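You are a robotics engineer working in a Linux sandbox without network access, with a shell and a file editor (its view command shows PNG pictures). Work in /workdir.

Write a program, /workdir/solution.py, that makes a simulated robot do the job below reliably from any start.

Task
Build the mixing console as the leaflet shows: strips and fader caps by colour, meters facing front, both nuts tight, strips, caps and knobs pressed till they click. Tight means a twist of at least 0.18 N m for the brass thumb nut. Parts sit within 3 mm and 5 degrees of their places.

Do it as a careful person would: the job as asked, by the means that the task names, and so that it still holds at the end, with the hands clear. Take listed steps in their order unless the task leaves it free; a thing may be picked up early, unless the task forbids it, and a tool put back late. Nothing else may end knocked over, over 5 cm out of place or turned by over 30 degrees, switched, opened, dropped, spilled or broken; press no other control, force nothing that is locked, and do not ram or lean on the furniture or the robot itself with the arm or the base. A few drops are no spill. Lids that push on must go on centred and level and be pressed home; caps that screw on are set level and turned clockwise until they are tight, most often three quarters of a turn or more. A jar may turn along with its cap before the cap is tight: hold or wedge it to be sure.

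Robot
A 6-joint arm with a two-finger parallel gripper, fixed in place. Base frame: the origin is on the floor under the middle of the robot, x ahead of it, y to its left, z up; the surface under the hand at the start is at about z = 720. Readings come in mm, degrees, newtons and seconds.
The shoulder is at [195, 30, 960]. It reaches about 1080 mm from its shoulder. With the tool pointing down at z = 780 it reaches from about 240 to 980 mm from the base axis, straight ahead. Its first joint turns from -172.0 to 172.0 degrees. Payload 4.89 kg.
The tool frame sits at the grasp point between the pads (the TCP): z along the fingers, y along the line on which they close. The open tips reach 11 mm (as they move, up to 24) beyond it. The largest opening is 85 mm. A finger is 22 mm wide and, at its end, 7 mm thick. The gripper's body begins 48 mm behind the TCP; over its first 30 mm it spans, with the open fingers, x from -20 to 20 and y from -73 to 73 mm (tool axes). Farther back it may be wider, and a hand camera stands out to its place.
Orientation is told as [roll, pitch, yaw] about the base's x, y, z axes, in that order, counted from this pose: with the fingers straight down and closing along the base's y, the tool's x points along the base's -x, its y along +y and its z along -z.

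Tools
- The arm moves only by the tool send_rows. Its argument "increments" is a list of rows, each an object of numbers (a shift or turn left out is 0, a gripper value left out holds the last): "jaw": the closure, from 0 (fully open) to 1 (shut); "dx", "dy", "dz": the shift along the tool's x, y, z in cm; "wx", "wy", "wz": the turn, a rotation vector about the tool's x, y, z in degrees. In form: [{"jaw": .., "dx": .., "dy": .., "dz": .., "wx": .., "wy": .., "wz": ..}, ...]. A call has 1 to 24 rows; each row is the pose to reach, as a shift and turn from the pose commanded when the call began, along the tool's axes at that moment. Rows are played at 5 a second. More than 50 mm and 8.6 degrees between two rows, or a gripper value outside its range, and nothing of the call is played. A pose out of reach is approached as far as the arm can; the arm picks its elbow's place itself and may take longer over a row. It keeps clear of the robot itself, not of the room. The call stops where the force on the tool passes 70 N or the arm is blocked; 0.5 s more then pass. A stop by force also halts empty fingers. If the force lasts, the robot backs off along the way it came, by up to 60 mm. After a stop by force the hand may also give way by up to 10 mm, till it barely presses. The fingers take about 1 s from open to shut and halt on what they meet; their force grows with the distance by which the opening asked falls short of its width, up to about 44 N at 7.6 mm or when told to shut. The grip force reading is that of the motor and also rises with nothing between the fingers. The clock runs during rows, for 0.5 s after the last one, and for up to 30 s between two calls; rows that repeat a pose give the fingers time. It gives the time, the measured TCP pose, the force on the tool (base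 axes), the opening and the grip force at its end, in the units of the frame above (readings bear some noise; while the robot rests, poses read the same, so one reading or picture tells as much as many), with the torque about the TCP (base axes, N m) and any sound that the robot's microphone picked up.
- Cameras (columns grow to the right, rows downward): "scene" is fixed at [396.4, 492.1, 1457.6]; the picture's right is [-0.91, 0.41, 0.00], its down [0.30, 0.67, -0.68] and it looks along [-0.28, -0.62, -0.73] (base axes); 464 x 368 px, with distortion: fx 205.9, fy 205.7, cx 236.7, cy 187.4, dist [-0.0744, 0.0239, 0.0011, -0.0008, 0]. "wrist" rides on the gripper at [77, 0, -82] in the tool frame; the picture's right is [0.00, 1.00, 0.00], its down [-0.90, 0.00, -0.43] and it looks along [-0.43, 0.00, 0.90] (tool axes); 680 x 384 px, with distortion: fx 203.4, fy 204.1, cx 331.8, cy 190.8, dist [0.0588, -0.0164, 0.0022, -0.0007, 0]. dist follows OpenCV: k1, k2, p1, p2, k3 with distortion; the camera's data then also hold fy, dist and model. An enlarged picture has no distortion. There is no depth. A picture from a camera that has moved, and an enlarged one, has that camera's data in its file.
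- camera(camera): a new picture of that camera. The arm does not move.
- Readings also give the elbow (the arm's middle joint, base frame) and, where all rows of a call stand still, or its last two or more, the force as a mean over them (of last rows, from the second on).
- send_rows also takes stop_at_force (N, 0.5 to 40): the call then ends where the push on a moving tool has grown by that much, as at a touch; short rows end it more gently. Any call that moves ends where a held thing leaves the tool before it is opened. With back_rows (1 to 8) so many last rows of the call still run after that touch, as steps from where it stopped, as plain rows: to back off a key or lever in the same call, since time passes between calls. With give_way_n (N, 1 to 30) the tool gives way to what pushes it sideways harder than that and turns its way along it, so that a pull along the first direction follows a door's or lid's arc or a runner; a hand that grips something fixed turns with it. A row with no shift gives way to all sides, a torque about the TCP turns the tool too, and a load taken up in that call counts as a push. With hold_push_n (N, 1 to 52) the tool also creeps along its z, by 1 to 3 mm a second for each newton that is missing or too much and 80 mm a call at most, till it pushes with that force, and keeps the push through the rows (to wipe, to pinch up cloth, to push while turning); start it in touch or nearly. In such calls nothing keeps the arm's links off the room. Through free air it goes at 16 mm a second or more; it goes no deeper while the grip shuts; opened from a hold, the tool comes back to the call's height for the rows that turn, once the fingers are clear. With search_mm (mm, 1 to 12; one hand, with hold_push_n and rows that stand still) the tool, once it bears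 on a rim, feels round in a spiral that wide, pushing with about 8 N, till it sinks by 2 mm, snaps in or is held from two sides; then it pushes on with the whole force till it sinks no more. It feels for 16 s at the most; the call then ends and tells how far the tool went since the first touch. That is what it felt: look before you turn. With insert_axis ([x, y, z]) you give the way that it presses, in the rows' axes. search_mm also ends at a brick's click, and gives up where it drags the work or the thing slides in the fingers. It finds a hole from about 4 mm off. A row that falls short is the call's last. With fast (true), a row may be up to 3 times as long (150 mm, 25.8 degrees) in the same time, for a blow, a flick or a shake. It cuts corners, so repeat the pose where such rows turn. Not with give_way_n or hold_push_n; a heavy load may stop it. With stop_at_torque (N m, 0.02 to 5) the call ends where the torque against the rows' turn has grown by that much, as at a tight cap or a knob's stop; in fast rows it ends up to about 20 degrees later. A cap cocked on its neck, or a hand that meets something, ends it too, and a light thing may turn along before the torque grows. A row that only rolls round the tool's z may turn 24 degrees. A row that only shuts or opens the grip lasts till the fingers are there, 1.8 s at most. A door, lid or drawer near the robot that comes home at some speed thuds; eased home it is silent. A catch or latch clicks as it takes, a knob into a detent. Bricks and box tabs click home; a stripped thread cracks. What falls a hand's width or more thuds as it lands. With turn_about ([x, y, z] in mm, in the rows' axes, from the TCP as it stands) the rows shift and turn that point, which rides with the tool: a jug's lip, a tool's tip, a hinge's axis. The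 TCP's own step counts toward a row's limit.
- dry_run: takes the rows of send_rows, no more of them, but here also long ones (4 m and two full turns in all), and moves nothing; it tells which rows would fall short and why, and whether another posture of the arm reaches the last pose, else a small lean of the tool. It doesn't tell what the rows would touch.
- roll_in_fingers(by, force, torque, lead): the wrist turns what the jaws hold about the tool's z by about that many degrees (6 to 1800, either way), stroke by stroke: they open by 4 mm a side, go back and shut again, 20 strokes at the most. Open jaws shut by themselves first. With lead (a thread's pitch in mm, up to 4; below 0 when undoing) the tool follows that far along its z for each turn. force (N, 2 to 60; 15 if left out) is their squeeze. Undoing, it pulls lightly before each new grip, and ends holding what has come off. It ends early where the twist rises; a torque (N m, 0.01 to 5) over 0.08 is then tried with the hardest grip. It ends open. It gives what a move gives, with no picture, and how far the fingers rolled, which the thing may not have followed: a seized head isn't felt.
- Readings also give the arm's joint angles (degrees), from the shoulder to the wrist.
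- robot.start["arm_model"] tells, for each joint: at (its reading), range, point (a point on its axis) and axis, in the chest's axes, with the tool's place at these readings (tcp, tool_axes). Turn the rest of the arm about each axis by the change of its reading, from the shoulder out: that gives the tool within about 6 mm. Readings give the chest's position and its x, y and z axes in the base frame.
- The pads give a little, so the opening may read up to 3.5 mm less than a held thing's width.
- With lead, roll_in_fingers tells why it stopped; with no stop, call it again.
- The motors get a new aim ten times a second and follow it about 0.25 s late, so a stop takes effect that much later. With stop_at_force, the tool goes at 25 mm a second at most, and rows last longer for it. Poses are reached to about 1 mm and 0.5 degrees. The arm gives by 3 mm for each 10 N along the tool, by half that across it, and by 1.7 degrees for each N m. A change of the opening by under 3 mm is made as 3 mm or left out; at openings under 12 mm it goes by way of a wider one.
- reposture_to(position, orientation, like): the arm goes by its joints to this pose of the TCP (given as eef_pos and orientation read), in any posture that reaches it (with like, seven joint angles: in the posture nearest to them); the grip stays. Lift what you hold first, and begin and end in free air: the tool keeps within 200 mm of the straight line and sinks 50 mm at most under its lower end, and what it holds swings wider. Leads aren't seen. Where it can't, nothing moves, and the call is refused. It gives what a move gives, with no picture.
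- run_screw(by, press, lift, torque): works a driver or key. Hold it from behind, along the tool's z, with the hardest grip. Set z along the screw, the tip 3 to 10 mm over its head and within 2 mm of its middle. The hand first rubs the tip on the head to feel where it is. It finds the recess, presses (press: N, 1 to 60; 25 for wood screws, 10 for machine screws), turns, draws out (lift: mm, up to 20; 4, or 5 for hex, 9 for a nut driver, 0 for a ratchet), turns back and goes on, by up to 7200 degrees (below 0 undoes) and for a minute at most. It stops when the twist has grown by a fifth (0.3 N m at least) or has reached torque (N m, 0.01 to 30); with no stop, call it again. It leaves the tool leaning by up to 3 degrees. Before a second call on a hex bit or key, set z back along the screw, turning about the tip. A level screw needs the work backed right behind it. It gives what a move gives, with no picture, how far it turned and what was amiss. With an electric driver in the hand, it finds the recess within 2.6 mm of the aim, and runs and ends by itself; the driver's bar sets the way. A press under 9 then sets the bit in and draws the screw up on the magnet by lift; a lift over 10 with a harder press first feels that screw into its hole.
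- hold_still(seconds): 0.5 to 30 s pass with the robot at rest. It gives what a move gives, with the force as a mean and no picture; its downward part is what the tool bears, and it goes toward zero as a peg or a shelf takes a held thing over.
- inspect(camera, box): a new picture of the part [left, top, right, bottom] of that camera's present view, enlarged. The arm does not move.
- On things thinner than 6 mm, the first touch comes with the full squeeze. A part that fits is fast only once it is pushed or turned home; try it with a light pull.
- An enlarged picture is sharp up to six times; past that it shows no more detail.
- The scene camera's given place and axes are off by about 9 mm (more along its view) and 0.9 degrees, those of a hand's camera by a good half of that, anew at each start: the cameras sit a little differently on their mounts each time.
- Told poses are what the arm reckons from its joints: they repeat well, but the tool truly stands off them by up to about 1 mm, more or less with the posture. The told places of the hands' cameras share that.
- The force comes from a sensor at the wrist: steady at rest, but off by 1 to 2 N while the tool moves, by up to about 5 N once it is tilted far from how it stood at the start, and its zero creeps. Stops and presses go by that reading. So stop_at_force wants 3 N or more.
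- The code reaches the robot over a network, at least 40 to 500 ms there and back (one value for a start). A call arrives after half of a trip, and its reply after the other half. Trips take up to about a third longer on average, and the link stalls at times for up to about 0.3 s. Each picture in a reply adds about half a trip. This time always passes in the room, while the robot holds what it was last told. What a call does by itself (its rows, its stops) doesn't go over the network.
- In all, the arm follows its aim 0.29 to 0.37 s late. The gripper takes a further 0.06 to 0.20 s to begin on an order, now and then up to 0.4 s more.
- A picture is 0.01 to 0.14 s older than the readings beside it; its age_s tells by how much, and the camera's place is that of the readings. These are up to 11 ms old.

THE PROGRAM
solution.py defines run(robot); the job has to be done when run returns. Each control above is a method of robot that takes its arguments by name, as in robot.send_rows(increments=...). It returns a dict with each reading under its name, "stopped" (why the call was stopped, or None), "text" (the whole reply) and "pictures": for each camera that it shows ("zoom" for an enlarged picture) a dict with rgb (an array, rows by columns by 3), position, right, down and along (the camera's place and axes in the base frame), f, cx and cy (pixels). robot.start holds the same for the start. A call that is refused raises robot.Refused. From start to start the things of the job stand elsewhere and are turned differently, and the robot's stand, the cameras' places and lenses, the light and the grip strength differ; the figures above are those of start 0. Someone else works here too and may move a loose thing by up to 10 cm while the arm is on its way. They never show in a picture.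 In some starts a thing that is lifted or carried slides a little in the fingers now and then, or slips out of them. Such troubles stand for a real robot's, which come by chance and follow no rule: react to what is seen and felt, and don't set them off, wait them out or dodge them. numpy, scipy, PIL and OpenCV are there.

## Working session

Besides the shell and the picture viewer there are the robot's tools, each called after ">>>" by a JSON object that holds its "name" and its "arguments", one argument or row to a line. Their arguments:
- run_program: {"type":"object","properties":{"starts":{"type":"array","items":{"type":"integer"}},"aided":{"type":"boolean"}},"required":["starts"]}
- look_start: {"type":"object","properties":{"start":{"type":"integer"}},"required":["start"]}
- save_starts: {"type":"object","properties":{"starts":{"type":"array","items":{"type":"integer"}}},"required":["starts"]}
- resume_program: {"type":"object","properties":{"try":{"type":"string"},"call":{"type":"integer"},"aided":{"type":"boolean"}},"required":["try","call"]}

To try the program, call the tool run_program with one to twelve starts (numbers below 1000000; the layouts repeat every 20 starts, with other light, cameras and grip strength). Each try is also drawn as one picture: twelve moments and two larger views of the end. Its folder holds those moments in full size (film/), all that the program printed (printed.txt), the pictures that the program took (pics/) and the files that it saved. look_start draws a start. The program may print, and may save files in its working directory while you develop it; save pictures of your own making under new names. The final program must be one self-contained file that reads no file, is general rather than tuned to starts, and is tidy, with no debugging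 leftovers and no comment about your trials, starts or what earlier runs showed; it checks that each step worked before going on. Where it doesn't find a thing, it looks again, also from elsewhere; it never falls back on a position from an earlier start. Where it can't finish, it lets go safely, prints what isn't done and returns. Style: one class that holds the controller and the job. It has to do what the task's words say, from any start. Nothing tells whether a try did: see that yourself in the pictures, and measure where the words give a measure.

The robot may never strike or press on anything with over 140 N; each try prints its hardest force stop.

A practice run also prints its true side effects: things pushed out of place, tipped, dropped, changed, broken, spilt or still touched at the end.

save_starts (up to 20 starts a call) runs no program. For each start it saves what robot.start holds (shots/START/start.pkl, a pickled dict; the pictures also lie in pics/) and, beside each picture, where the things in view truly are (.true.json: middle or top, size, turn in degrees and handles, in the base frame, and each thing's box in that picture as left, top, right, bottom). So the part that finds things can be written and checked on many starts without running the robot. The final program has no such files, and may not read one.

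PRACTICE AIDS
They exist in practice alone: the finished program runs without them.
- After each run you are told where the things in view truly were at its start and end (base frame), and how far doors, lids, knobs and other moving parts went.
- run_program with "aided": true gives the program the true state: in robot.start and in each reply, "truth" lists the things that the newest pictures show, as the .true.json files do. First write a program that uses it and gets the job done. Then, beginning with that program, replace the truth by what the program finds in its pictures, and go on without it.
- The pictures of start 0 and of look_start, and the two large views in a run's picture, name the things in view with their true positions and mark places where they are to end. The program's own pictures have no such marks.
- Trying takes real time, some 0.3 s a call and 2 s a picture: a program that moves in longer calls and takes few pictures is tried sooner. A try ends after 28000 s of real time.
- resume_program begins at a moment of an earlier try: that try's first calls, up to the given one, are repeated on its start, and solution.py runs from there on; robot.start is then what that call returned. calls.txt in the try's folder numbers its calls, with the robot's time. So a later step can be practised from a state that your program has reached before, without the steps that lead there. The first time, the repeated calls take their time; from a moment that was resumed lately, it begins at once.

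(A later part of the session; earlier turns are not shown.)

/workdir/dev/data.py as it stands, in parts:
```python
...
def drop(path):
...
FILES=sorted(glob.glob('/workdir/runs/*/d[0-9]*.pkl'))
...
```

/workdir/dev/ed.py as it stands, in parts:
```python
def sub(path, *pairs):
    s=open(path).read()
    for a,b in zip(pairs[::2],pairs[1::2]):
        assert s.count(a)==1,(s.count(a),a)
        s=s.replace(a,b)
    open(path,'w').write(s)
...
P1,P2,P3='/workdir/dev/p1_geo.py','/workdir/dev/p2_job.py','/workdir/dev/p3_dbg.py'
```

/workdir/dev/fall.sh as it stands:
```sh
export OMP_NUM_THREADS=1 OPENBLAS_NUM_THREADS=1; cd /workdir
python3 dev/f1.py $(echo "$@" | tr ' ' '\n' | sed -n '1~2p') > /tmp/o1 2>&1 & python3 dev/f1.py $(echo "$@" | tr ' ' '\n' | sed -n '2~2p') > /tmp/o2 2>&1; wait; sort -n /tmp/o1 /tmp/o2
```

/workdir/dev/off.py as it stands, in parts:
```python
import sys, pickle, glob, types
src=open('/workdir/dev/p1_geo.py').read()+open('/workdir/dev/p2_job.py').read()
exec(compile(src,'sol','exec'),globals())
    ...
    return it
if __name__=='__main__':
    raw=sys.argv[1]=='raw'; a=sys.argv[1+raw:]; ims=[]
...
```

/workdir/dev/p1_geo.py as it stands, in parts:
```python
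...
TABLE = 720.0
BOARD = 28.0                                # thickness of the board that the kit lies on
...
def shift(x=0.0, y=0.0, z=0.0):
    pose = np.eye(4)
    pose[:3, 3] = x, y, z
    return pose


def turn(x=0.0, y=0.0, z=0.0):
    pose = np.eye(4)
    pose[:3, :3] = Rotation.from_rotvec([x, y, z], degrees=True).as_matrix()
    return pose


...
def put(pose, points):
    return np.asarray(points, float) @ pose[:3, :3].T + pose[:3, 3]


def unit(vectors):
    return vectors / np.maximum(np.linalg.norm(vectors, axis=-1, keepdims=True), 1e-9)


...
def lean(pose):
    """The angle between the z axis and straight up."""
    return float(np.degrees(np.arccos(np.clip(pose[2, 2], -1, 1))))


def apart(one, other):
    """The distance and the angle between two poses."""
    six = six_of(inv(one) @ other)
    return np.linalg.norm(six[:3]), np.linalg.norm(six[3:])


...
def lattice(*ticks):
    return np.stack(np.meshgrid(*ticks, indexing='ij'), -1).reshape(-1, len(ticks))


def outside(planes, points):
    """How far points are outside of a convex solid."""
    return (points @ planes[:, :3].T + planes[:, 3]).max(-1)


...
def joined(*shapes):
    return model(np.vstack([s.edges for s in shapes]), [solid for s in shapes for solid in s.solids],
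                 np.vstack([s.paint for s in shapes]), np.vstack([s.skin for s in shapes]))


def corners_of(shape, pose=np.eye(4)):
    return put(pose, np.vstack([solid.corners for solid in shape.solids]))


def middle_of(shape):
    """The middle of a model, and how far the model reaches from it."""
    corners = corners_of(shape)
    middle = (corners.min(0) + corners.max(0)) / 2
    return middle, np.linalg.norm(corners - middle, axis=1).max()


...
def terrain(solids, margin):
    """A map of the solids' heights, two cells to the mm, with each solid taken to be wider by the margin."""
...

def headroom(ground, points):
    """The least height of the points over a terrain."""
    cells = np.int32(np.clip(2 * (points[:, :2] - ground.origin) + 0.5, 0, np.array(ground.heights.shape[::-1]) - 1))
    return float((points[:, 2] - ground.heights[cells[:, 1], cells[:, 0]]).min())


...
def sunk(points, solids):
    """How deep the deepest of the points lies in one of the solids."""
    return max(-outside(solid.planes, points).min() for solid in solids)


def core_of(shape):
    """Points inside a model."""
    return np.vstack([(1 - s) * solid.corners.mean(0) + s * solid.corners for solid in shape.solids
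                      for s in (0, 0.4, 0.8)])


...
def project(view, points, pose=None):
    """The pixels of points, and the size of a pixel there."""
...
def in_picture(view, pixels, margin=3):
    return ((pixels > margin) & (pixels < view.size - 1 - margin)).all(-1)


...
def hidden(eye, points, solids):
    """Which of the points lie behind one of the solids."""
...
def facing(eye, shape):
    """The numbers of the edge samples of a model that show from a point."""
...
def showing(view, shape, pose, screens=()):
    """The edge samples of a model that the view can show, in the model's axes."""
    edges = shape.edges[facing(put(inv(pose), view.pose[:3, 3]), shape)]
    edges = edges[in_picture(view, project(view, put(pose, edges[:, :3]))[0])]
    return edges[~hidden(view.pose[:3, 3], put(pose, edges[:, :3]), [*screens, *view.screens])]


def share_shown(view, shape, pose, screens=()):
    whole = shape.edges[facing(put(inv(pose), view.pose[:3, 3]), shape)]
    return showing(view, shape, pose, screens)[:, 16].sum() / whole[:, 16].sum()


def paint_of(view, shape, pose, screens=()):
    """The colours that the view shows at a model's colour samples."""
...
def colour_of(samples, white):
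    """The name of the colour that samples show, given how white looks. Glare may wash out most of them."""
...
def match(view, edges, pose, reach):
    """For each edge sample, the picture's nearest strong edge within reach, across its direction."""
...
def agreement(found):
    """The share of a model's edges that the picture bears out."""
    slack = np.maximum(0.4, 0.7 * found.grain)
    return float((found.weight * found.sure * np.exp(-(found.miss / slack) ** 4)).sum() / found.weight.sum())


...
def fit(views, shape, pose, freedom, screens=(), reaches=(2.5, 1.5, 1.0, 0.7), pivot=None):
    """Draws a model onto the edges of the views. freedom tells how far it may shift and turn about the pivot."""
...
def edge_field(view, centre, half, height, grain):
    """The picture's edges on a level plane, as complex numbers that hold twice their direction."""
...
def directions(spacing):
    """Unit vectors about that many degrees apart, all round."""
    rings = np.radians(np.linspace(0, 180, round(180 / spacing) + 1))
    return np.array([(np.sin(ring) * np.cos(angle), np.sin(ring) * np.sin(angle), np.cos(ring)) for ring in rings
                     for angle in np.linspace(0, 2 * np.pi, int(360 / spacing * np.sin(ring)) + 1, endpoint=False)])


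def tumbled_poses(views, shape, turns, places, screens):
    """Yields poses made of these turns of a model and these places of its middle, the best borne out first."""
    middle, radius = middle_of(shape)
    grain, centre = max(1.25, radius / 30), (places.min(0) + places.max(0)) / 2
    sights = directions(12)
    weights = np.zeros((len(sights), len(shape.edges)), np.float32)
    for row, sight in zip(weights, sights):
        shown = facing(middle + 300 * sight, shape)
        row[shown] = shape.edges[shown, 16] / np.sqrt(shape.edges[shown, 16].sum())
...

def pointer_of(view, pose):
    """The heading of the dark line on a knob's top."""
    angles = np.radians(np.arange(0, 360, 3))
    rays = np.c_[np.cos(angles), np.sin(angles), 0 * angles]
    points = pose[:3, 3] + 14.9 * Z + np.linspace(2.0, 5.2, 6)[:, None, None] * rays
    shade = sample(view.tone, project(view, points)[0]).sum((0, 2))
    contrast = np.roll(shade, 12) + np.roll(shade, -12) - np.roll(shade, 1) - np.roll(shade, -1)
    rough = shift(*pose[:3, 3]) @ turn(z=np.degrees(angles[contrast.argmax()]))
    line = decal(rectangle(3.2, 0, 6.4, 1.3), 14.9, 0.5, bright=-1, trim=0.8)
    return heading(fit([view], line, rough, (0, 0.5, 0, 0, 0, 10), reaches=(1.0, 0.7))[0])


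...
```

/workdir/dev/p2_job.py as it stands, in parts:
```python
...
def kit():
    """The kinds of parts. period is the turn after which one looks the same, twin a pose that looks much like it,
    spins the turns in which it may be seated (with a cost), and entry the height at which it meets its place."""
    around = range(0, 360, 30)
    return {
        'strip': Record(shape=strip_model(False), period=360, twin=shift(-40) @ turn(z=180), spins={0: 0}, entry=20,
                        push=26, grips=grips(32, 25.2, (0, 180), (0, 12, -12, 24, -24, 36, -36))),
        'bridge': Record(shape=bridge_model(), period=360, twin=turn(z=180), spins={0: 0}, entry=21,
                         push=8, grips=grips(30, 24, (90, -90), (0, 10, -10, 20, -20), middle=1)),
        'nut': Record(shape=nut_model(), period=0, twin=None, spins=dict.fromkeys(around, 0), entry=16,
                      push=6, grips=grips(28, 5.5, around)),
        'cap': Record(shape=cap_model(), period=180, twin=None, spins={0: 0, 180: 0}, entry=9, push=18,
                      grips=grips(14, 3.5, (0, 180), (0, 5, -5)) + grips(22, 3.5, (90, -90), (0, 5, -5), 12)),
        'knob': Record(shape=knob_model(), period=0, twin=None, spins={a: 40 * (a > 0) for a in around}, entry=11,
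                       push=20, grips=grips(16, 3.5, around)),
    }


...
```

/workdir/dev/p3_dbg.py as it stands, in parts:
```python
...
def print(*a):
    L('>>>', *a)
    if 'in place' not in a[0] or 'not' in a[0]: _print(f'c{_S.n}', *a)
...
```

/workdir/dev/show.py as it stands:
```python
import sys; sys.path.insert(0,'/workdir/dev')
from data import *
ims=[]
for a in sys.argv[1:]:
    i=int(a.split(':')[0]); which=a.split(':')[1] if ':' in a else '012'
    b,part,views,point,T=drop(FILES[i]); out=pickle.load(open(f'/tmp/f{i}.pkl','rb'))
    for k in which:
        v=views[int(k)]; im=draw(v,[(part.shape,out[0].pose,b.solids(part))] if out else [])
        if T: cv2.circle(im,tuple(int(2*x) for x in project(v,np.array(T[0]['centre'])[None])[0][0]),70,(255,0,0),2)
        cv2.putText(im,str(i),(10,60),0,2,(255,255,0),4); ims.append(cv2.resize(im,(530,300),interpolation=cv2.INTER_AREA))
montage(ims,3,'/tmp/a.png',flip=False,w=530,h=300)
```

View /tmp/a.png

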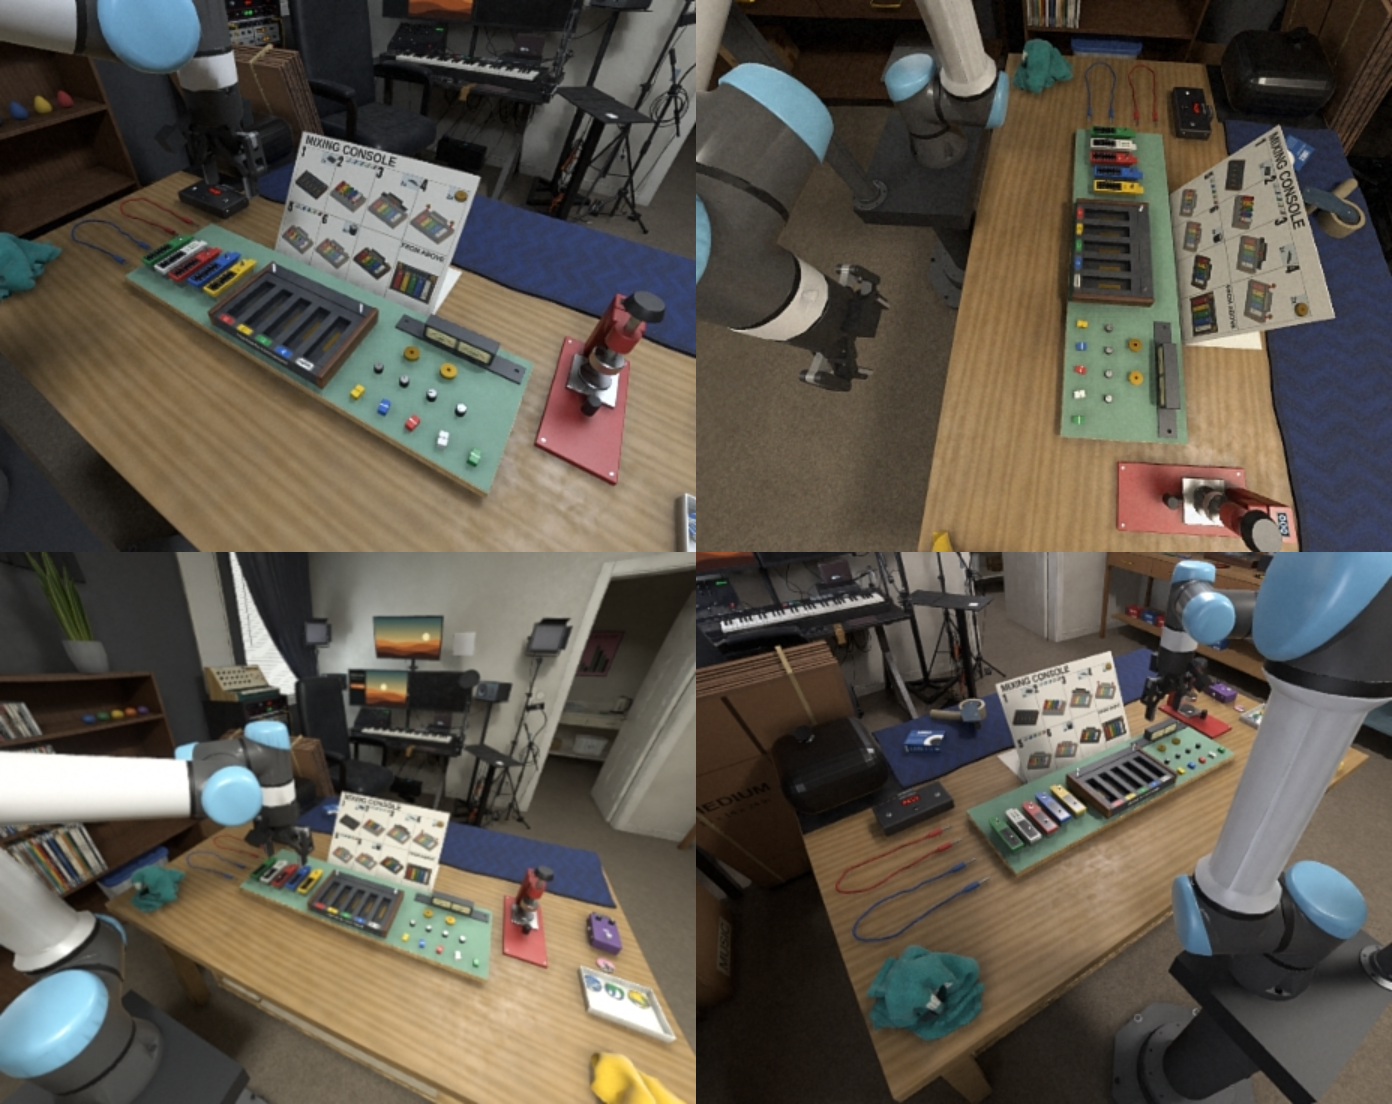

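```bash
cd /workdir; cat dev/ed.py; cp dev/p1_geo.py dev/p1_v2.py; cp dev/p2_job.py dev/p2_v2.py
python3 - <<'E'
import sys; sys.path.insert(0,'/workdir/dev')
from ed import *
s=open(P1).read()
a=s.index('def tumbled_poses('); b=s.index('def pointer_of(')
new='''def turns_of(order, *ticks):
    return Rotation.from_euler(order, lattice(*ticks), degrees=True).as_matrix()


def scored_poses(views, shape, turns, places, screens):
    """Tries turns of a model at places of its middle. Gives score, turn and place of the best three for each turn."""
    middle, radius = middle_of(shape)
    grain, centre = max(1.25, radius / 30), (places.min(0) + places.max(0)) / 2

    def cells_of(points, eye):
        rays = points - eye
        return (eye[:2] - centre[:2] + rays[..., :2] * (centre[2] - eye[2]) / rays[..., 2:]) / grain

    def layer_of(view):
        eye = view.pose[:3, 3]
        cells = cells_of(places, eye)
        size = 2 * fft.next_fast_len(int(np.abs(cells).max() + radius / grain))
        field = edge_field(view, centre - grain / 4, (size - 0.5) * grain / 2, centre[2], grain)
        free = in_picture(view, project(view, places)[0]) & ~hidden(eye, places + radius / 4 * Z, screens)
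        return Record(eye=eye, spectrum=fft.fft2(field.astype(np.complex64)), free=free,
                      cells=np.int32(cells + size / 2 + 0.5) @ [size, 1])

    def scores(batch, layer):
        weight = shape.aspects[((layer.eye - centre) @ batch @ shape.sights.T).argmax(1)]
        which, rows = np.nonzero(weight)
        points, along = (np.einsum('nij,nj->ni', batch[which], vectors[rows])
                         for vectors in (shape.edges[:, :3] - middle, shape.edges[:, 3:6]))
        spot = cells_of(centre + points, layer.eye)
        across = unit(cells_of(centre + points + along, layer.eye) - spot) @ [1j, -1]
        stencils = np.zeros((len(batch), *layer.spectrum.shape), np.complex64)
        np.add.at(stencils, (which, *np.round(spot).astype(int).T), np.complex64(weight[which, rows] * across ** 2))
        maps = fft.ifft2(layer.spectrum * np.conj(fft.fft2(stencils))).real
        return maps.reshape(len(batch), -1)[:, layer.cells] * layer.free

    layers, found = [layer_of(view) for view in views], []
    shares = np.float32(np.maximum(sum(layer.free for layer in layers), 2) ** -0.7)
    for batch in np.array_split(turns, len(turns) // 16 + 1):
        total = shares * sum(scores(batch, layer) for layer in layers)
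        for _ in range(3):
            best = places[total.argmax(1)]
            found += zip(total.max(1), batch, best)
            total[cdist(best, places) < radius / 2] = 0
    return found


def tumbled_poses(views, shape, turns, places, screens):
    """Yields unlike poses of a model that are clear of the screens, the best borne out first."""
    middle, radius = middle_of(shape)
    slabs = (places[:, 2] - places[:, 2].min()) * radius // 2000
    found = [item for slab in np.unique(slabs)
             for item in scored_poses(views, shape, turns, places[slabs == slab], screens)]
    core, given = core_of(shape), []
    for _, rotation, place in sorted(found, key=lambda item: -item[0])[:1000]:
        pose = shift(*place - rotation @ middle)
        pose[:3, :3] = rotation
        if all(np.linalg.norm(place - other) > radius / 5 or (rotation * turned).sum() < 2.8 for other, turned in given):
            given.append((place, rotation))
            if sunk(put(pose, core), screens) < max(3, radius / 15):
                yield pose


def all_round(shape):
    """A model for any side: all its edges count, and it knows which of them show from where."""
    shape = joined(shape)
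    shape.edges[:, 16] = np.maximum(shape.edges[:, 16], 0.5)
    shape.sights = directions(12)
    shape.aspects = np.zeros((len(shape.sights), len(shape.edges)), np.float32)
    for row, sight in zip(shape.aspects, shape.sights):
        shown = facing(middle_of(shape)[0] + 300 * sight, shape)
        row[shown] = shape.edges[shown, 16] / np.sqrt(shape.edges[shown, 16].sum())
    return shape


def resting_places(shape, point, half, solids):
    """The points within half of a point at which a model's middle may be, if it lies on or leans on the solids."""
    radius, thick = middle_of(shape)[1], np.ptp(corners_of(shape), axis=0).min() / 2
    pitch = max(2, radius / 22)
    places = lattice(*(np.arange(at - half, at + half, pitch) for at in point[:2]),
                     np.arange(TABLE, TABLE + BOARD + 110, 1.5 * pitch))
    low, high = (places[:, 2] - heights_at(terrain(solids, margin), places) - thick for margin in (0.5, 0.7 * radius))
    return places[(low > -3) & (high < 8 + 0.1 * radius)]


def lying(views, part, point, half, solids, white):
    """How a part may lie within half of a point, in whatever way: finds with their worth, the best first."""
    shape = all_round(part.shape)
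    middle, radius = middle_of(shape)
    solids = [solid for solid in solids if np.all(np.abs(solid.corners.mean(0) - point)[:2]
                                                  < np.ptp(solid.corners, axis=0)[:2] / 2 + half + radius + 50)]
    places = resting_places(shape, point, half, solids)
    axis = np.eye(3)[np.ptp(corners_of(shape), axis=0).argmax()]
    changes = [turn(*180 * way) for way in np.eye(3)] + [turn(*angle * axis) for angle in (90, -90, 15, -15)]
    changes += [shift(*share * radius * axis) for share in (-0.3, -0.2, -0.1, 0.1, 0.2, 0.3) if radius > 30]

    def judged(guess):
        pose, quality = fit(views, shape, guess, (6, 6, 6, 12, 12, 12), solids, pivot=shift(*put(guess, middle)),
                            reaches=np.geomspace(max(3, radius / 10), 0.8, 5 + (radius > 30)))
        founds = [match(view, edges, pose, 0.8) for view in views if len(edges := showing(view, shape, pose, solids))]
        worth = sum((agreement(found) - 0.4) * found.weight.sum() for found in founds) / shape.edges[:, 16].sum()
        colour = colour_of(np.vstack([paint_of(view, shape, pose, solids) for view in views]), white)
        worth -= 0.5 * (sunk(put(pose, core_of(shape)), solids) > 2.5) + 0.7 * (part.colour not in (None, colour))
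        return Record(pose=pose, quality=quality, worth=worth)

    def best_of(guesses):
        return max(map(judged, guesses), key=lambda found: found.worth, default=Record(worth=-np.inf))

    def bettered(found):
        other = best_of(found.pose @ shift(*middle) @ change @ shift(*-middle) for change in changes)
        return bettered(other) if other.worth > found.worth + 0.02 else found

    finds, tried = [], []
    for pose in tumbled_poses(views, shape, part.kind.turns, places, solids):
        spot = put(pose, middle)
        if all(np.linalg.norm(spot - other) > 8 + radius / 3 for other in tried):
            tried.append(spot)
            near = places[np.linalg.norm(places - spot, axis=1) < 8 + radius / 2.5]
            finds.append(best_of([pose, *islice(tumbled_poses(views, shape, part.kind.turns, near, solids), 10)]))
            if len(finds) == (4 if radius > 30 else 8):
                break
    finds.sort(key=lambda found: -found.worth)
    return sorted(map(bettered, finds[:2]), key=lambda found: -found.worth)


'''
s=s[:a]+new+s[b:]
s=s.replace('''def headroom(ground, points):
    """The least height of the points over a terrain."""
    cells = np.int32(np.clip(2 * (points[:, :2] - ground.origin) + 0.5, 0, np.array(ground.heights.shape[::-1]) - 1))
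    return float((points[:, 2] - ground.heights[cells[:, 1], cells[:, 0]]).min())
''','''def heights_at(ground, points):
    cells = np.int32(np.clip(2 * (points[:, :2] - ground.origin) + 0.5, 0, np.array(ground.heights.shape[::-1]) - 1))
    return ground.heights[cells[:, 1], cells[:, 0]]


def headroom(ground, points):
    """The least height of the points over a terrain."""
    return float((points[:, 2] - heights_at(ground, points)).min())
''')
s=s.replace("return max(-outside(solid.planes, points).min() for solid in solids)","return max((-outside(solid.planes, points).min() for solid in solids), default=-np.inf)")
open(P1,'w').write(s)
sub(P2,'''    around = range(0, 360, 30)
    return {''','''    around = range(0, 360, 30)
    any_axis = np.array([Rotation.align_vectors([way], [Z])[0].as_matrix() for way in directions(15)])
    return {''',
"push=26, grips=","push=26, turns=turns_of('ZYX', np.r_[:360:7.5], np.r_[-24:25:12], np.r_[:360:22.5]),\n                        grips=",
"push=8, grips=","push=8, turns=turns_of('ZXY', np.r_[:360:6], np.r_[-20:21:10], np.r_[:360:30]),\n                         grips=",
"push=6, grips=","push=6, turns=any_axis, grips=",
"push=20, grips=","push=20, turns=any_axis, grips=",
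"entry=9, push=18,\n","entry=9, push=18,\n                      turns=turns_of('ZYX', np.r_[:360:15], np.r_[:91:22.5], np.r_[:180:22.5]),\n")
E
cat > dev/f1.py <<'E'
import sys; sys.path.insert(0,'/workdir/dev')
from data import *
if __name__=='__main__':
  for i in map(int,sys.argv[1:]):
    b,part,views,point,T=drop(FILES[i]); t=time.time(); out=lying(views,part,point,85,b.solids(part),b.white)
    middle,_=middle_of(part.shape)
    err=lambda p:min([(np.linalg.norm(put(p,middle)-o['centre']),lean(p)-o['tilt']) for o in T] or [(-1,0)])
    good=lambda o:err(o.pose)[0]<3 and abs(err(o.pose)[1])<8
    print(i,part.name[:12],T and T[0]['tilt'],'OK ' if out and good(out[0]) else 'BAD',' | '.join('q%.2f w%.2f e%.0f/%.0f'%(o.quality,o.worth,*err(o.pose)) for o in out[:2]),round(time.time()-t),flush=True)
    pickle.dump(out,open(f'/tmp/f{i}.pkl','wb'))
E
head -20 dev/off.py; bash dev/fall.sh 0 1 2 7 8 9 12 13 15 22 23 25 29 30 31 32 33 34
```

```text
def sub(path, *pairs):
    s=open(path).read()
    for a,b in zip(pairs[::2],pairs[1::2]):
        assert s.count(a)==1,(s.count(a),a)
        s=s.replace(a,b)
    open(path,'w').write(s)
def method(name,new,path='/workdir/dev/p2_job.py'):
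    """replace the method/function `name` by new text"""
    import re
    s=open(path).read()
    m=re.search(r'^( *)def '+name+r'\(.*?(?=\n\n+ {0,4}(?:def |# -----|class |@)|\Z)',s,re.S|re.M)
    ind=len(m.group(1)); start=m.start()
    e=re.search(r'\n\n+ {0,%d}(?:def |# -----|class |@)'%ind,s[start:])
    end=start+e.start() if e else len(s)
    open(path,'w').write(s[:start]+new.strip('\n')+s[end:]+('' if e else '\n'))
P1,P2,P3='/workdir/dev/p1_geo.py','/workdir/dev/p2_job.py','/workdir/dev/p3_dbg.py'
import sys, pickle, glob, types
src=open('/workdir/dev/p1_geo.py').read()+open('/workdir/dev/p2_job.py').read()
exec(compile(src,'sol','exec'),globals())
sys.path.insert(0,'/workdir/dev')
from mont import montage
np.set_printoptions(precision=2,suppress=True,linewidth=200)
_start=pickle.load(open('/workdir/shots/0/start.pkl','rb'))
def S6(T): return None if T is None else np.r_[T[:3,3], six_of(turn(z=-heading(T))@T)[3:5], heading(T)].round(2).tolist()
def load(run,pic):
    d=pickle.load(open(glob.glob(f'/workdir/runs/{run}*/v{pic:03d}.pkl')[0],'rb'))
    b=ConsoleBuilder(types.SimpleNamespace(start=_start))
    b.tool=b.aim=d['tool']; b.gap=d['gap']; b.frame=d['frame']; b.floor=d['floor']; b.white=d['white']; b.mount_error=inv(d['told'])@d['pose']
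    if b.frame is not None: b.site=b.frame; b.surroundings=surroundings_model()
    if d['parts']:
        b.steps=steps_of(['red','yellow','green','blue','white']); b.parts=[p for s in b.steps for p in s]
        for p in b.parts: p.pose,p.seated=d['parts'][p.name]
    b.P={p.name:p for p in b.parts}
    if d['held']:
        p=b.P[d['held'][0]]; g=min(p.kind.grips,key=lambda g:sum(apart(inv(g.pose),d['held'][1])))
        b.held=Record(part=p,pose=d['held'][1],grip=g,spin=0,slid=False)
0 red strip 41 OK  q0.83 w1.18 e1/-1 | q0.83 w1.18 e1/-1 43
1 green strip 83 BAD q0.69 w-0.16 e108/7 | q0.69 w-0.16 e108/7 42
2 meter bridge 95 OK  q0.82 w1.02 e1/-0 | q0.82 w1.02 e1/-0 53
7 yellow strip 39 OK  q0.70 w0.84 e1/1 | q0.70 w0.84 e1/1 39
8 blue strip 56 OK  q0.75 w0.67 e1/1 | q0.74 w0.24 e63/-17 35
9 meter bridge 95 OK  q0.72 w0.74 e0/-0 | q0.72 w0.74 e0/-0 62
12 red strip 21 OK  q0.86 w1.34 e1/0 | q0.86 w1.34 e1/0 40
13 white strip 39 OK  q0.83 w1.19 e1/-1 | q0.48 w0.07 e17/104 43
15 meter bridge 95 OK  q0.81 w1.00 e1/-0 | q0.81 w1.00 e1/-0 55
22 red strip 83 OK  q0.67 w0.52 e1/0 | q0.66 w0.03 e100/-45 42
23 white strip 83 OK  q0.60 w0.45 e1/0 | q0.18 w-0.21 e80/74 40
25 meter bridge 95 OK  q0.71 w0.67 e1/-1 | q0.71 w0.67 e1/-1 56
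29 red strip 83 BAD q0.55 w-0.32 e151/-44 | q0.10 w-0.59 e58/-12 36
30 white strip 32 BAD q0.22 w-0.16 e78/139 | q0.17 w-0.22 e26/123 42
31 green strip 90 BAD q0.34 w-0.11 e18/14 | q0.54 w-0.41 e143/-6 41
32 meter bridge 8 OK  q0.54 w0.34 e1/0 | q0.53 w0.34 e1/0 53
33 green strip 83 OK  q0.65 w0.33 e1/-1 | q0.60 w-0.44 e74/-0 37
34 meter bridge 167 OK  q0.66 w0.47 e1/0 | q0.66 w0.47 e1/0 53
```

```bash
cd /workdir; cat > /tmp/g.py <<'E'
import sys; sys.path.insert(0,'/workdir/dev')
from data import *
for i in map(int,sys.argv[1:]):
    b,part,views,point,T=drop(FILES[i]); c=np.array(T[0]['centre']); shape=all_round(part.shape); middle,radius=middle_of(shape); solids=b.solids(part)
    out=lying(views,part,c,12,solids,b.white); print(i,[(round(o.quality,2),round(o.worth,2),(put(o.pose,middle)-c).round(),round(lean(o.pose))) for o in out],T[0]['tilt'])
    true=out[0].pose; pickle.dump(out,open(f'/tmp/f{i}.pkl','wb'))
    places=resting_places(shape,point,85,solids); print(' nearest place',np.linalg.norm(places-put(true,middle),axis=1).min(), 'shares',[round(share_shown(v,shape,true,solids),2) for v in views])
    for k,p in enumerate(islice(tumbled_poses(views,shape,part.kind.turns,places,solids),200)):
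        d=np.linalg.norm(put(p,middle)-c)
        if k<6 or d<20 and k<60: print('  ',k,(put(p,middle)-c).round(),round(apart(p,true)[1]))
E
export OMP_NUM_THREADS=1; (python3 /tmp/g.py 1 30 > /tmp/o1 &  python3 /tmp/g.py 31 29 > /tmp/o2; wait); cat /tmp/o1 /tmp/o2; python3 dev/show.py 1:013 30:013 31:013 29:013
```

```text
1 [(0.71, np.float64(0.46), array([-0.,  0.,  1.]), 82), (0.71, np.float64(0.46), array([-0.,  0.,  1.]), 82)] 83
 nearest place 1.8541359922523002 shares [np.float64(1.0), np.float64(1.0), np.float64(1.0), np.float64(0.9)]
   0 [-54. -98.  34.] 149
   1 [-63. -83.  34.] 172
   2 [-73. -95.  43.] 164
   3 [-73. -67.  43.] 172
   4 [-63. -92.  34.] 10
   5 [-45. -58.  34.] 21
   13 [1. 6. 2.] 15
   20 [-14.   9.   2.] 180
   31 [ 4.  9. -3.] 172
   33 [-11.  12.  -3.] 179
   54 [-5. -3.  7.] 16
   58 [ 1. 12. 11.] 165
30 [(0.51, np.float64(0.32), array([-1.,  0.,  0.]), 33), (0.5, np.float64(0.3), array([-1.,  0.,  0.]), 33)] 32
 nearest place 11.73802489272394 shares [np.float64(1.0), np.float64(1.0), np.float64(1.0), np.float64(1.0)]
   0 [-16. -55.  -8.] 69
   1 [ 33. -70.  20.] 65
   2 [-13. -55.  -8.] 108
   3 [-19. -55. -17.] 157
   4 [-22. -24. -31.] 69
   5 [  6. -79.  20.] 135
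   8 [-10. -11. -12.] 28
31 [(0.59, np.float64(0.33), array([-1.,  1., -0.]), 89), (0.34, np.float64(-0.12), array([15., 12.,  2.]), 104)] 90
 nearest place 2.2139991869348794 shares [np.float64(1.0), np.float64(0.98), np.float64(1.0), np.float64(0.99)]
   0 [ 1. 12.  1.] 22
   1 [-24. -80. -18.] 178
   2 [-18.  12.   1.] 180
   3 [  4. -77.  -8.] 157
   4 [-15. -31. -13.] 178
   5 [  -5. -132.    5.] 25
   19 [-15.   9.   1.] 178
   21 [13.  9.  1.] 157
   25 [  1. -19.   5.] 159
   34 [-15.  -7.  10.] 168
   44 [ 1. -1.  1.] 23
   58 [ -2. -19.  -4.] 113
   59 [-5.  3. 10.] 32
29 [(0.62, np.float64(0.33), array([-1., -0.,  1.]), 83), (0.25, np.float64(-0.18), array([ -1., -12.,  15.]), 142)] 83
 nearest place 1.8869694963096164 shares [np.float64(0.94), np.float64(1.0), np.float64(1.0), np.float64(1.0)]
   0 [  23. -142.   25.] 151
   1 [ 57. -47.  20.] 25
   2 [ 20. -47.  20.] 175
   3 [ 41. -41.  30.] 151
   4 [  11. -142.   25.] 161
   5 [ 32. -75.  39.] 25
   14 [-5.  2.  2.] 151
   15 [-2.  2.  7.] 16
   22 [  1. -10.  16.] 20
   46 [-2. -7. -3.] 30
   54 [  1. -16.   2.] 75
```

View /tmp/a.png

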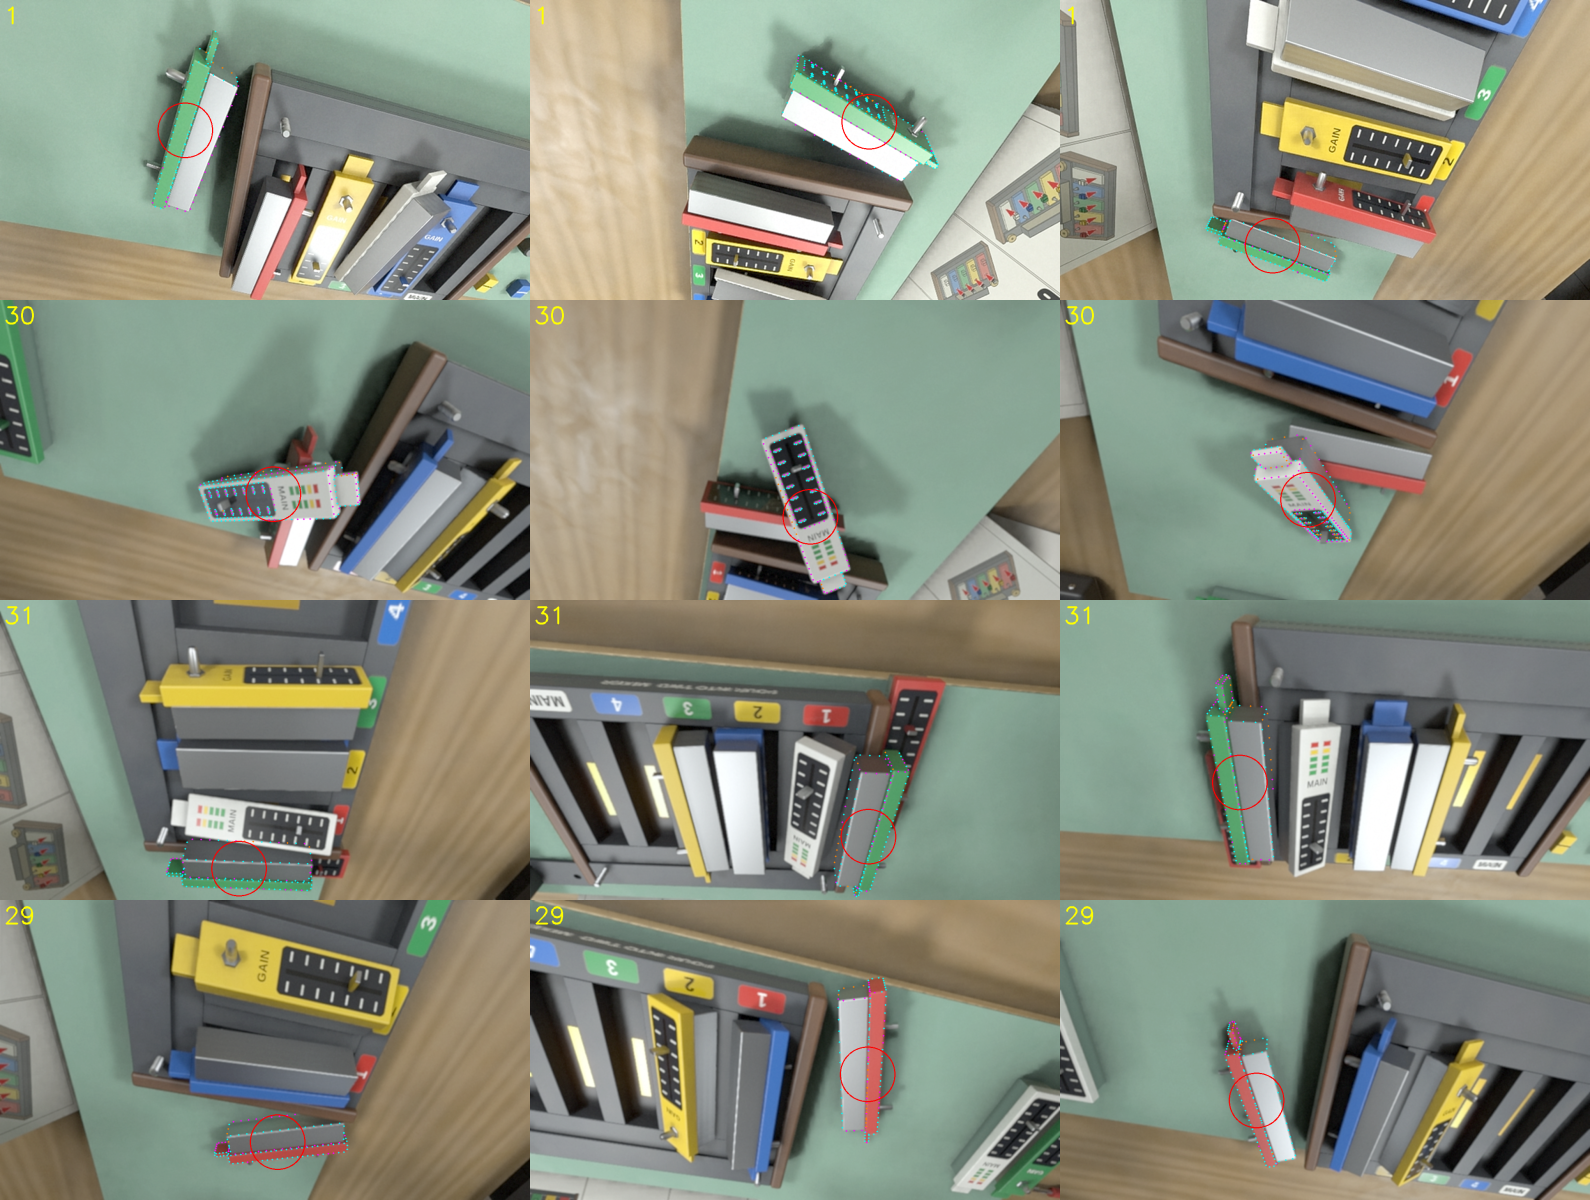

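```bash
cd /workdir; bash dev/fall.sh 4 5 6 10 16 18 19 26 35 39 43 44 47 51 52 53 54 55 56 60 65 66 67 68 70 73 76 77
```

```text
4 left nut 5 OK  q0.94 w0.64 e1/1 | q0.43 w0.02 e100/45 10
5 yellow fader 0 OK  q0.90 w1.24 e1/1 | q0.36 w-0.10 e46/70 13
6 blue fader c 90 OK  q0.77 w0.59 e1/0 | q0.84 w0.39 e29/-89 13
10 right nut 44 OK  q0.84 w0.54 e1/-0 | q0.83 w0.54 e1/-0 9
16 right nut 180 OK  q0.67 w0.35 e1/-0 | q0.27 w-0.09 e71/-70 10
18 yellow fader 90 BAD q0.45 w0.08 e57/70 | q0.32 w-0.05 e76/-34 12
19 blue fader c 52 BAD q0.38 w-0.02 e88/56 | q0.29 w-0.02 e88/21 14
26 left nut 25 OK  q0.76 w0.43 e1/-0 | q0.31 w-0.04 e103/92 9
35 left nut 30 OK  q0.90 w0.58 e1/-0 | q0.43 w0.01 e96/41 8
39 yellow fader 0 OK  q0.80 w1.11 e1/1 | q0.52 w0.14 e91/55 16
43 green fader  180 BAD q0.82 w0.32 e102/-179 | q0.40 w0.04 e34/-111 16
44 knob of the  0 OK  q0.80 w0.75 e1/1 | q0.80 w0.75 e1/1 10
47 knob of the  0 OK  q0.80 w0.69 e1/1 | q0.81 w0.31 e56/140 10
51 blue fader c 90 OK  q0.66 w0.70 e1/-1 | q0.40 w-0.02 e105/-20 13
52 red fader ca 52 OK  q0.82 w1.07 e1/3 | q0.53 w0.30 e11/6 15
53 white fader  90 OK  q0.69 w0.76 e1/0 | q0.69 w0.75 e1/0 14
54 green fader  180 BAD q0.47 w0.10 e78/-129 | q0.46 w0.09 e78/-129 16
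55 knob of the  44 OK  q0.81 w0.71 e1/-2 | q0.44 w0.02 e50/73 10
56 knob of the  90 OK  q0.74 w0.31 e1/-1 | q0.71 w0.27 e51/-1 9
60 blue fader c 0 OK  q0.86 w1.44 e1/0 | q0.52 w0.19 e52/100 15
65 knob of the  90 OK  q0.89 w0.92 e2/0 | q0.85 w0.26 e1/-0 10
66 knob of the  41 OK  q0.68 w0.48 e2/-2 | q0.54 w0.03 e99/12 10
67 knob of the  41 OK  q0.77 w0.60 e2/-2 | q0.67 w0.38 e52/20 10
68 right nut 180 OK  q0.69 w0.35 e0/-0 | q0.30 w-0.05 e97/-61 11
70 yellow fader 90 OK  q0.66 w0.77 e1/-1 | q0.44 w-0.64 e77/9 16
73 white fader  90 OK  q0.65 w0.70 e1/1 | q0.79 w0.46 e41/-90 14
76 knob of the  90 BAD q0.47 w0.08 e5/-21 | q0.41 w0.04 e56/6 10
77 knob of the  96 OK  q0.65 w0.22 e0/-2 | q0.40 w0.08 e50/-1 13
```

```bash
cd /workdir; export OMP_NUM_THREADS=1; (python3 /tmp/g.py 18 19 76 > /tmp/o1 &  python3 /tmp/g.py 43 54 > /tmp/o2; wait); cat /tmp/o1 /tmp/o2 | sed 's/np.float64//g'; python3 dev/show.py 18:013 19:013 43:013 54:013 76:013
```

```text
18 [(0.64, (0.56), array([-0., -0.,  1.]), 92), (0.63, (0.55), array([-0., -0.,  1.]), 92)] 90
 nearest place 1.4379917879525492 shares [(0.69), (1.0), (0.77), (1.0)]
   0 [  7. -68.  38.] 140
   1 [ 35. -58.  41.] 95
   2 [  7. -56.  41.] 104
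   3 [ 17. -56.  38.] 104
   4 [ 51. -70.  41.] 115
   5 [ 51. -70.  38.] 127
   18 [-7.  0.  5.] 101
   21 [-15.   2.  11.] 94
   25 [ 3.  4. -1.] 138
   29 [ 5.  4. -1.] 119
   30 [-9.  6.  2.] 112
19 [(0.81, (1.04), array([-1., -0.,  1.]), 51), (0.81, (1.04), array([-1., -0.,  1.]), 51)] 52
 nearest place 1.4492989110013574 shares [(1.0), (1.0), (1.0), (1.0)]
   0 [20. 92.  8.] 171
   1 [-6. 44. -7.] 171
   2 [20. 92.  8.] 97
   3 [-32.  82.   8.] 135
   4 [ 20.  98. -10.] 171
   5 [ 64. 100. -13.] 86
   23 [-2. -2.  2.] 173
   32 [ 0. -2.  2.] 179
   33 [  0. -12.  -4.] 173
   44 [10. -4. -7.] 108
   57 [ 0. -8. -1.] 119
   58 [ 0. -4.  2.] 29
76 [(0.65, (0.34), array([-0., -0., -0.]), 88), (0.49, (0.08), array([-1., -0., -1.]), 172)] 90
 nearest place 1.7521924817650025 shares [(1.0), (1.0), (1.0), (1.0)]
   0 [ 1. -1. -2.] 123
   1 [1. 1. 1.] 102
   2 [ 1. -1.  1.] 86
   3 [43. -5. 40.] 76
   4 [-1.  1. -2.] 106
   5 [-61.  23.  13.] 154
   8 [ 1.  1. -2.] 166
   9 [1. 1. 1.] 158
   10 [-1. -1.  1.] 135
   15 [-3. -1. -2.] 111
   16 [-1.  3.  4.] 88
   27 [ 1. -3.  1.] 144
   28 [ 1. -3. -2.] 88
   37 [ 1.  1. -2.] 171
   41 [ 5. -1. -5.] 132
   42 [ 3. -3. -2.] 136
43 [(0.77, (0.65), array([-1.,  0.,  0.]), 178), (0.77, (0.65), array([-1.,  0.,  0.]), 178)] 180
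 nearest place 1.2176473655558848 shares [(1.0), (0.4), (1.0), (1.0)]
   0 [-79.  67.   4.] 155
   1 [13. -3. 31.] 110
   2 [  1. -85.   4.] 134
   3 [-77.  71.   4.] 180
   4 [-77.  71.   4.] 178
   5 [-87. -91.  -5.] 124
   34 [-1. -1.  7.] 43
   36 [-1. -1.  4.] 179
   42 [ 1. -3.  1.] 177
   53 [1. 3. 1.] 20
54 [(0.75, (0.59), array([0., 0., 1.]), 178), (0.75, (0.58), array([0., 0., 1.]), 178)] 180
 nearest place 1.2670344674891918 shares [(0.05), (1.0), (1.0), (1.0)]
   0 [  21. -125.    4.] 120
   1 [  21. -125.    4.] 126
   2 [ 69. -99.  -2.] 179
   3 [ 67. -23.  25.] 170
   4 [ 67. -93.   4.] 179
   5 [  41. -125.    4.] 120
   10 [-13.  13.   7.] 152
   26 [-3.  3.  4.] 162
   28 [-1.  1.  4.] 137
   40 [13.  1.  7.] 92
   48 [-3.  3.  4.] 156
   58 [-1.  1.  1.] 177
```

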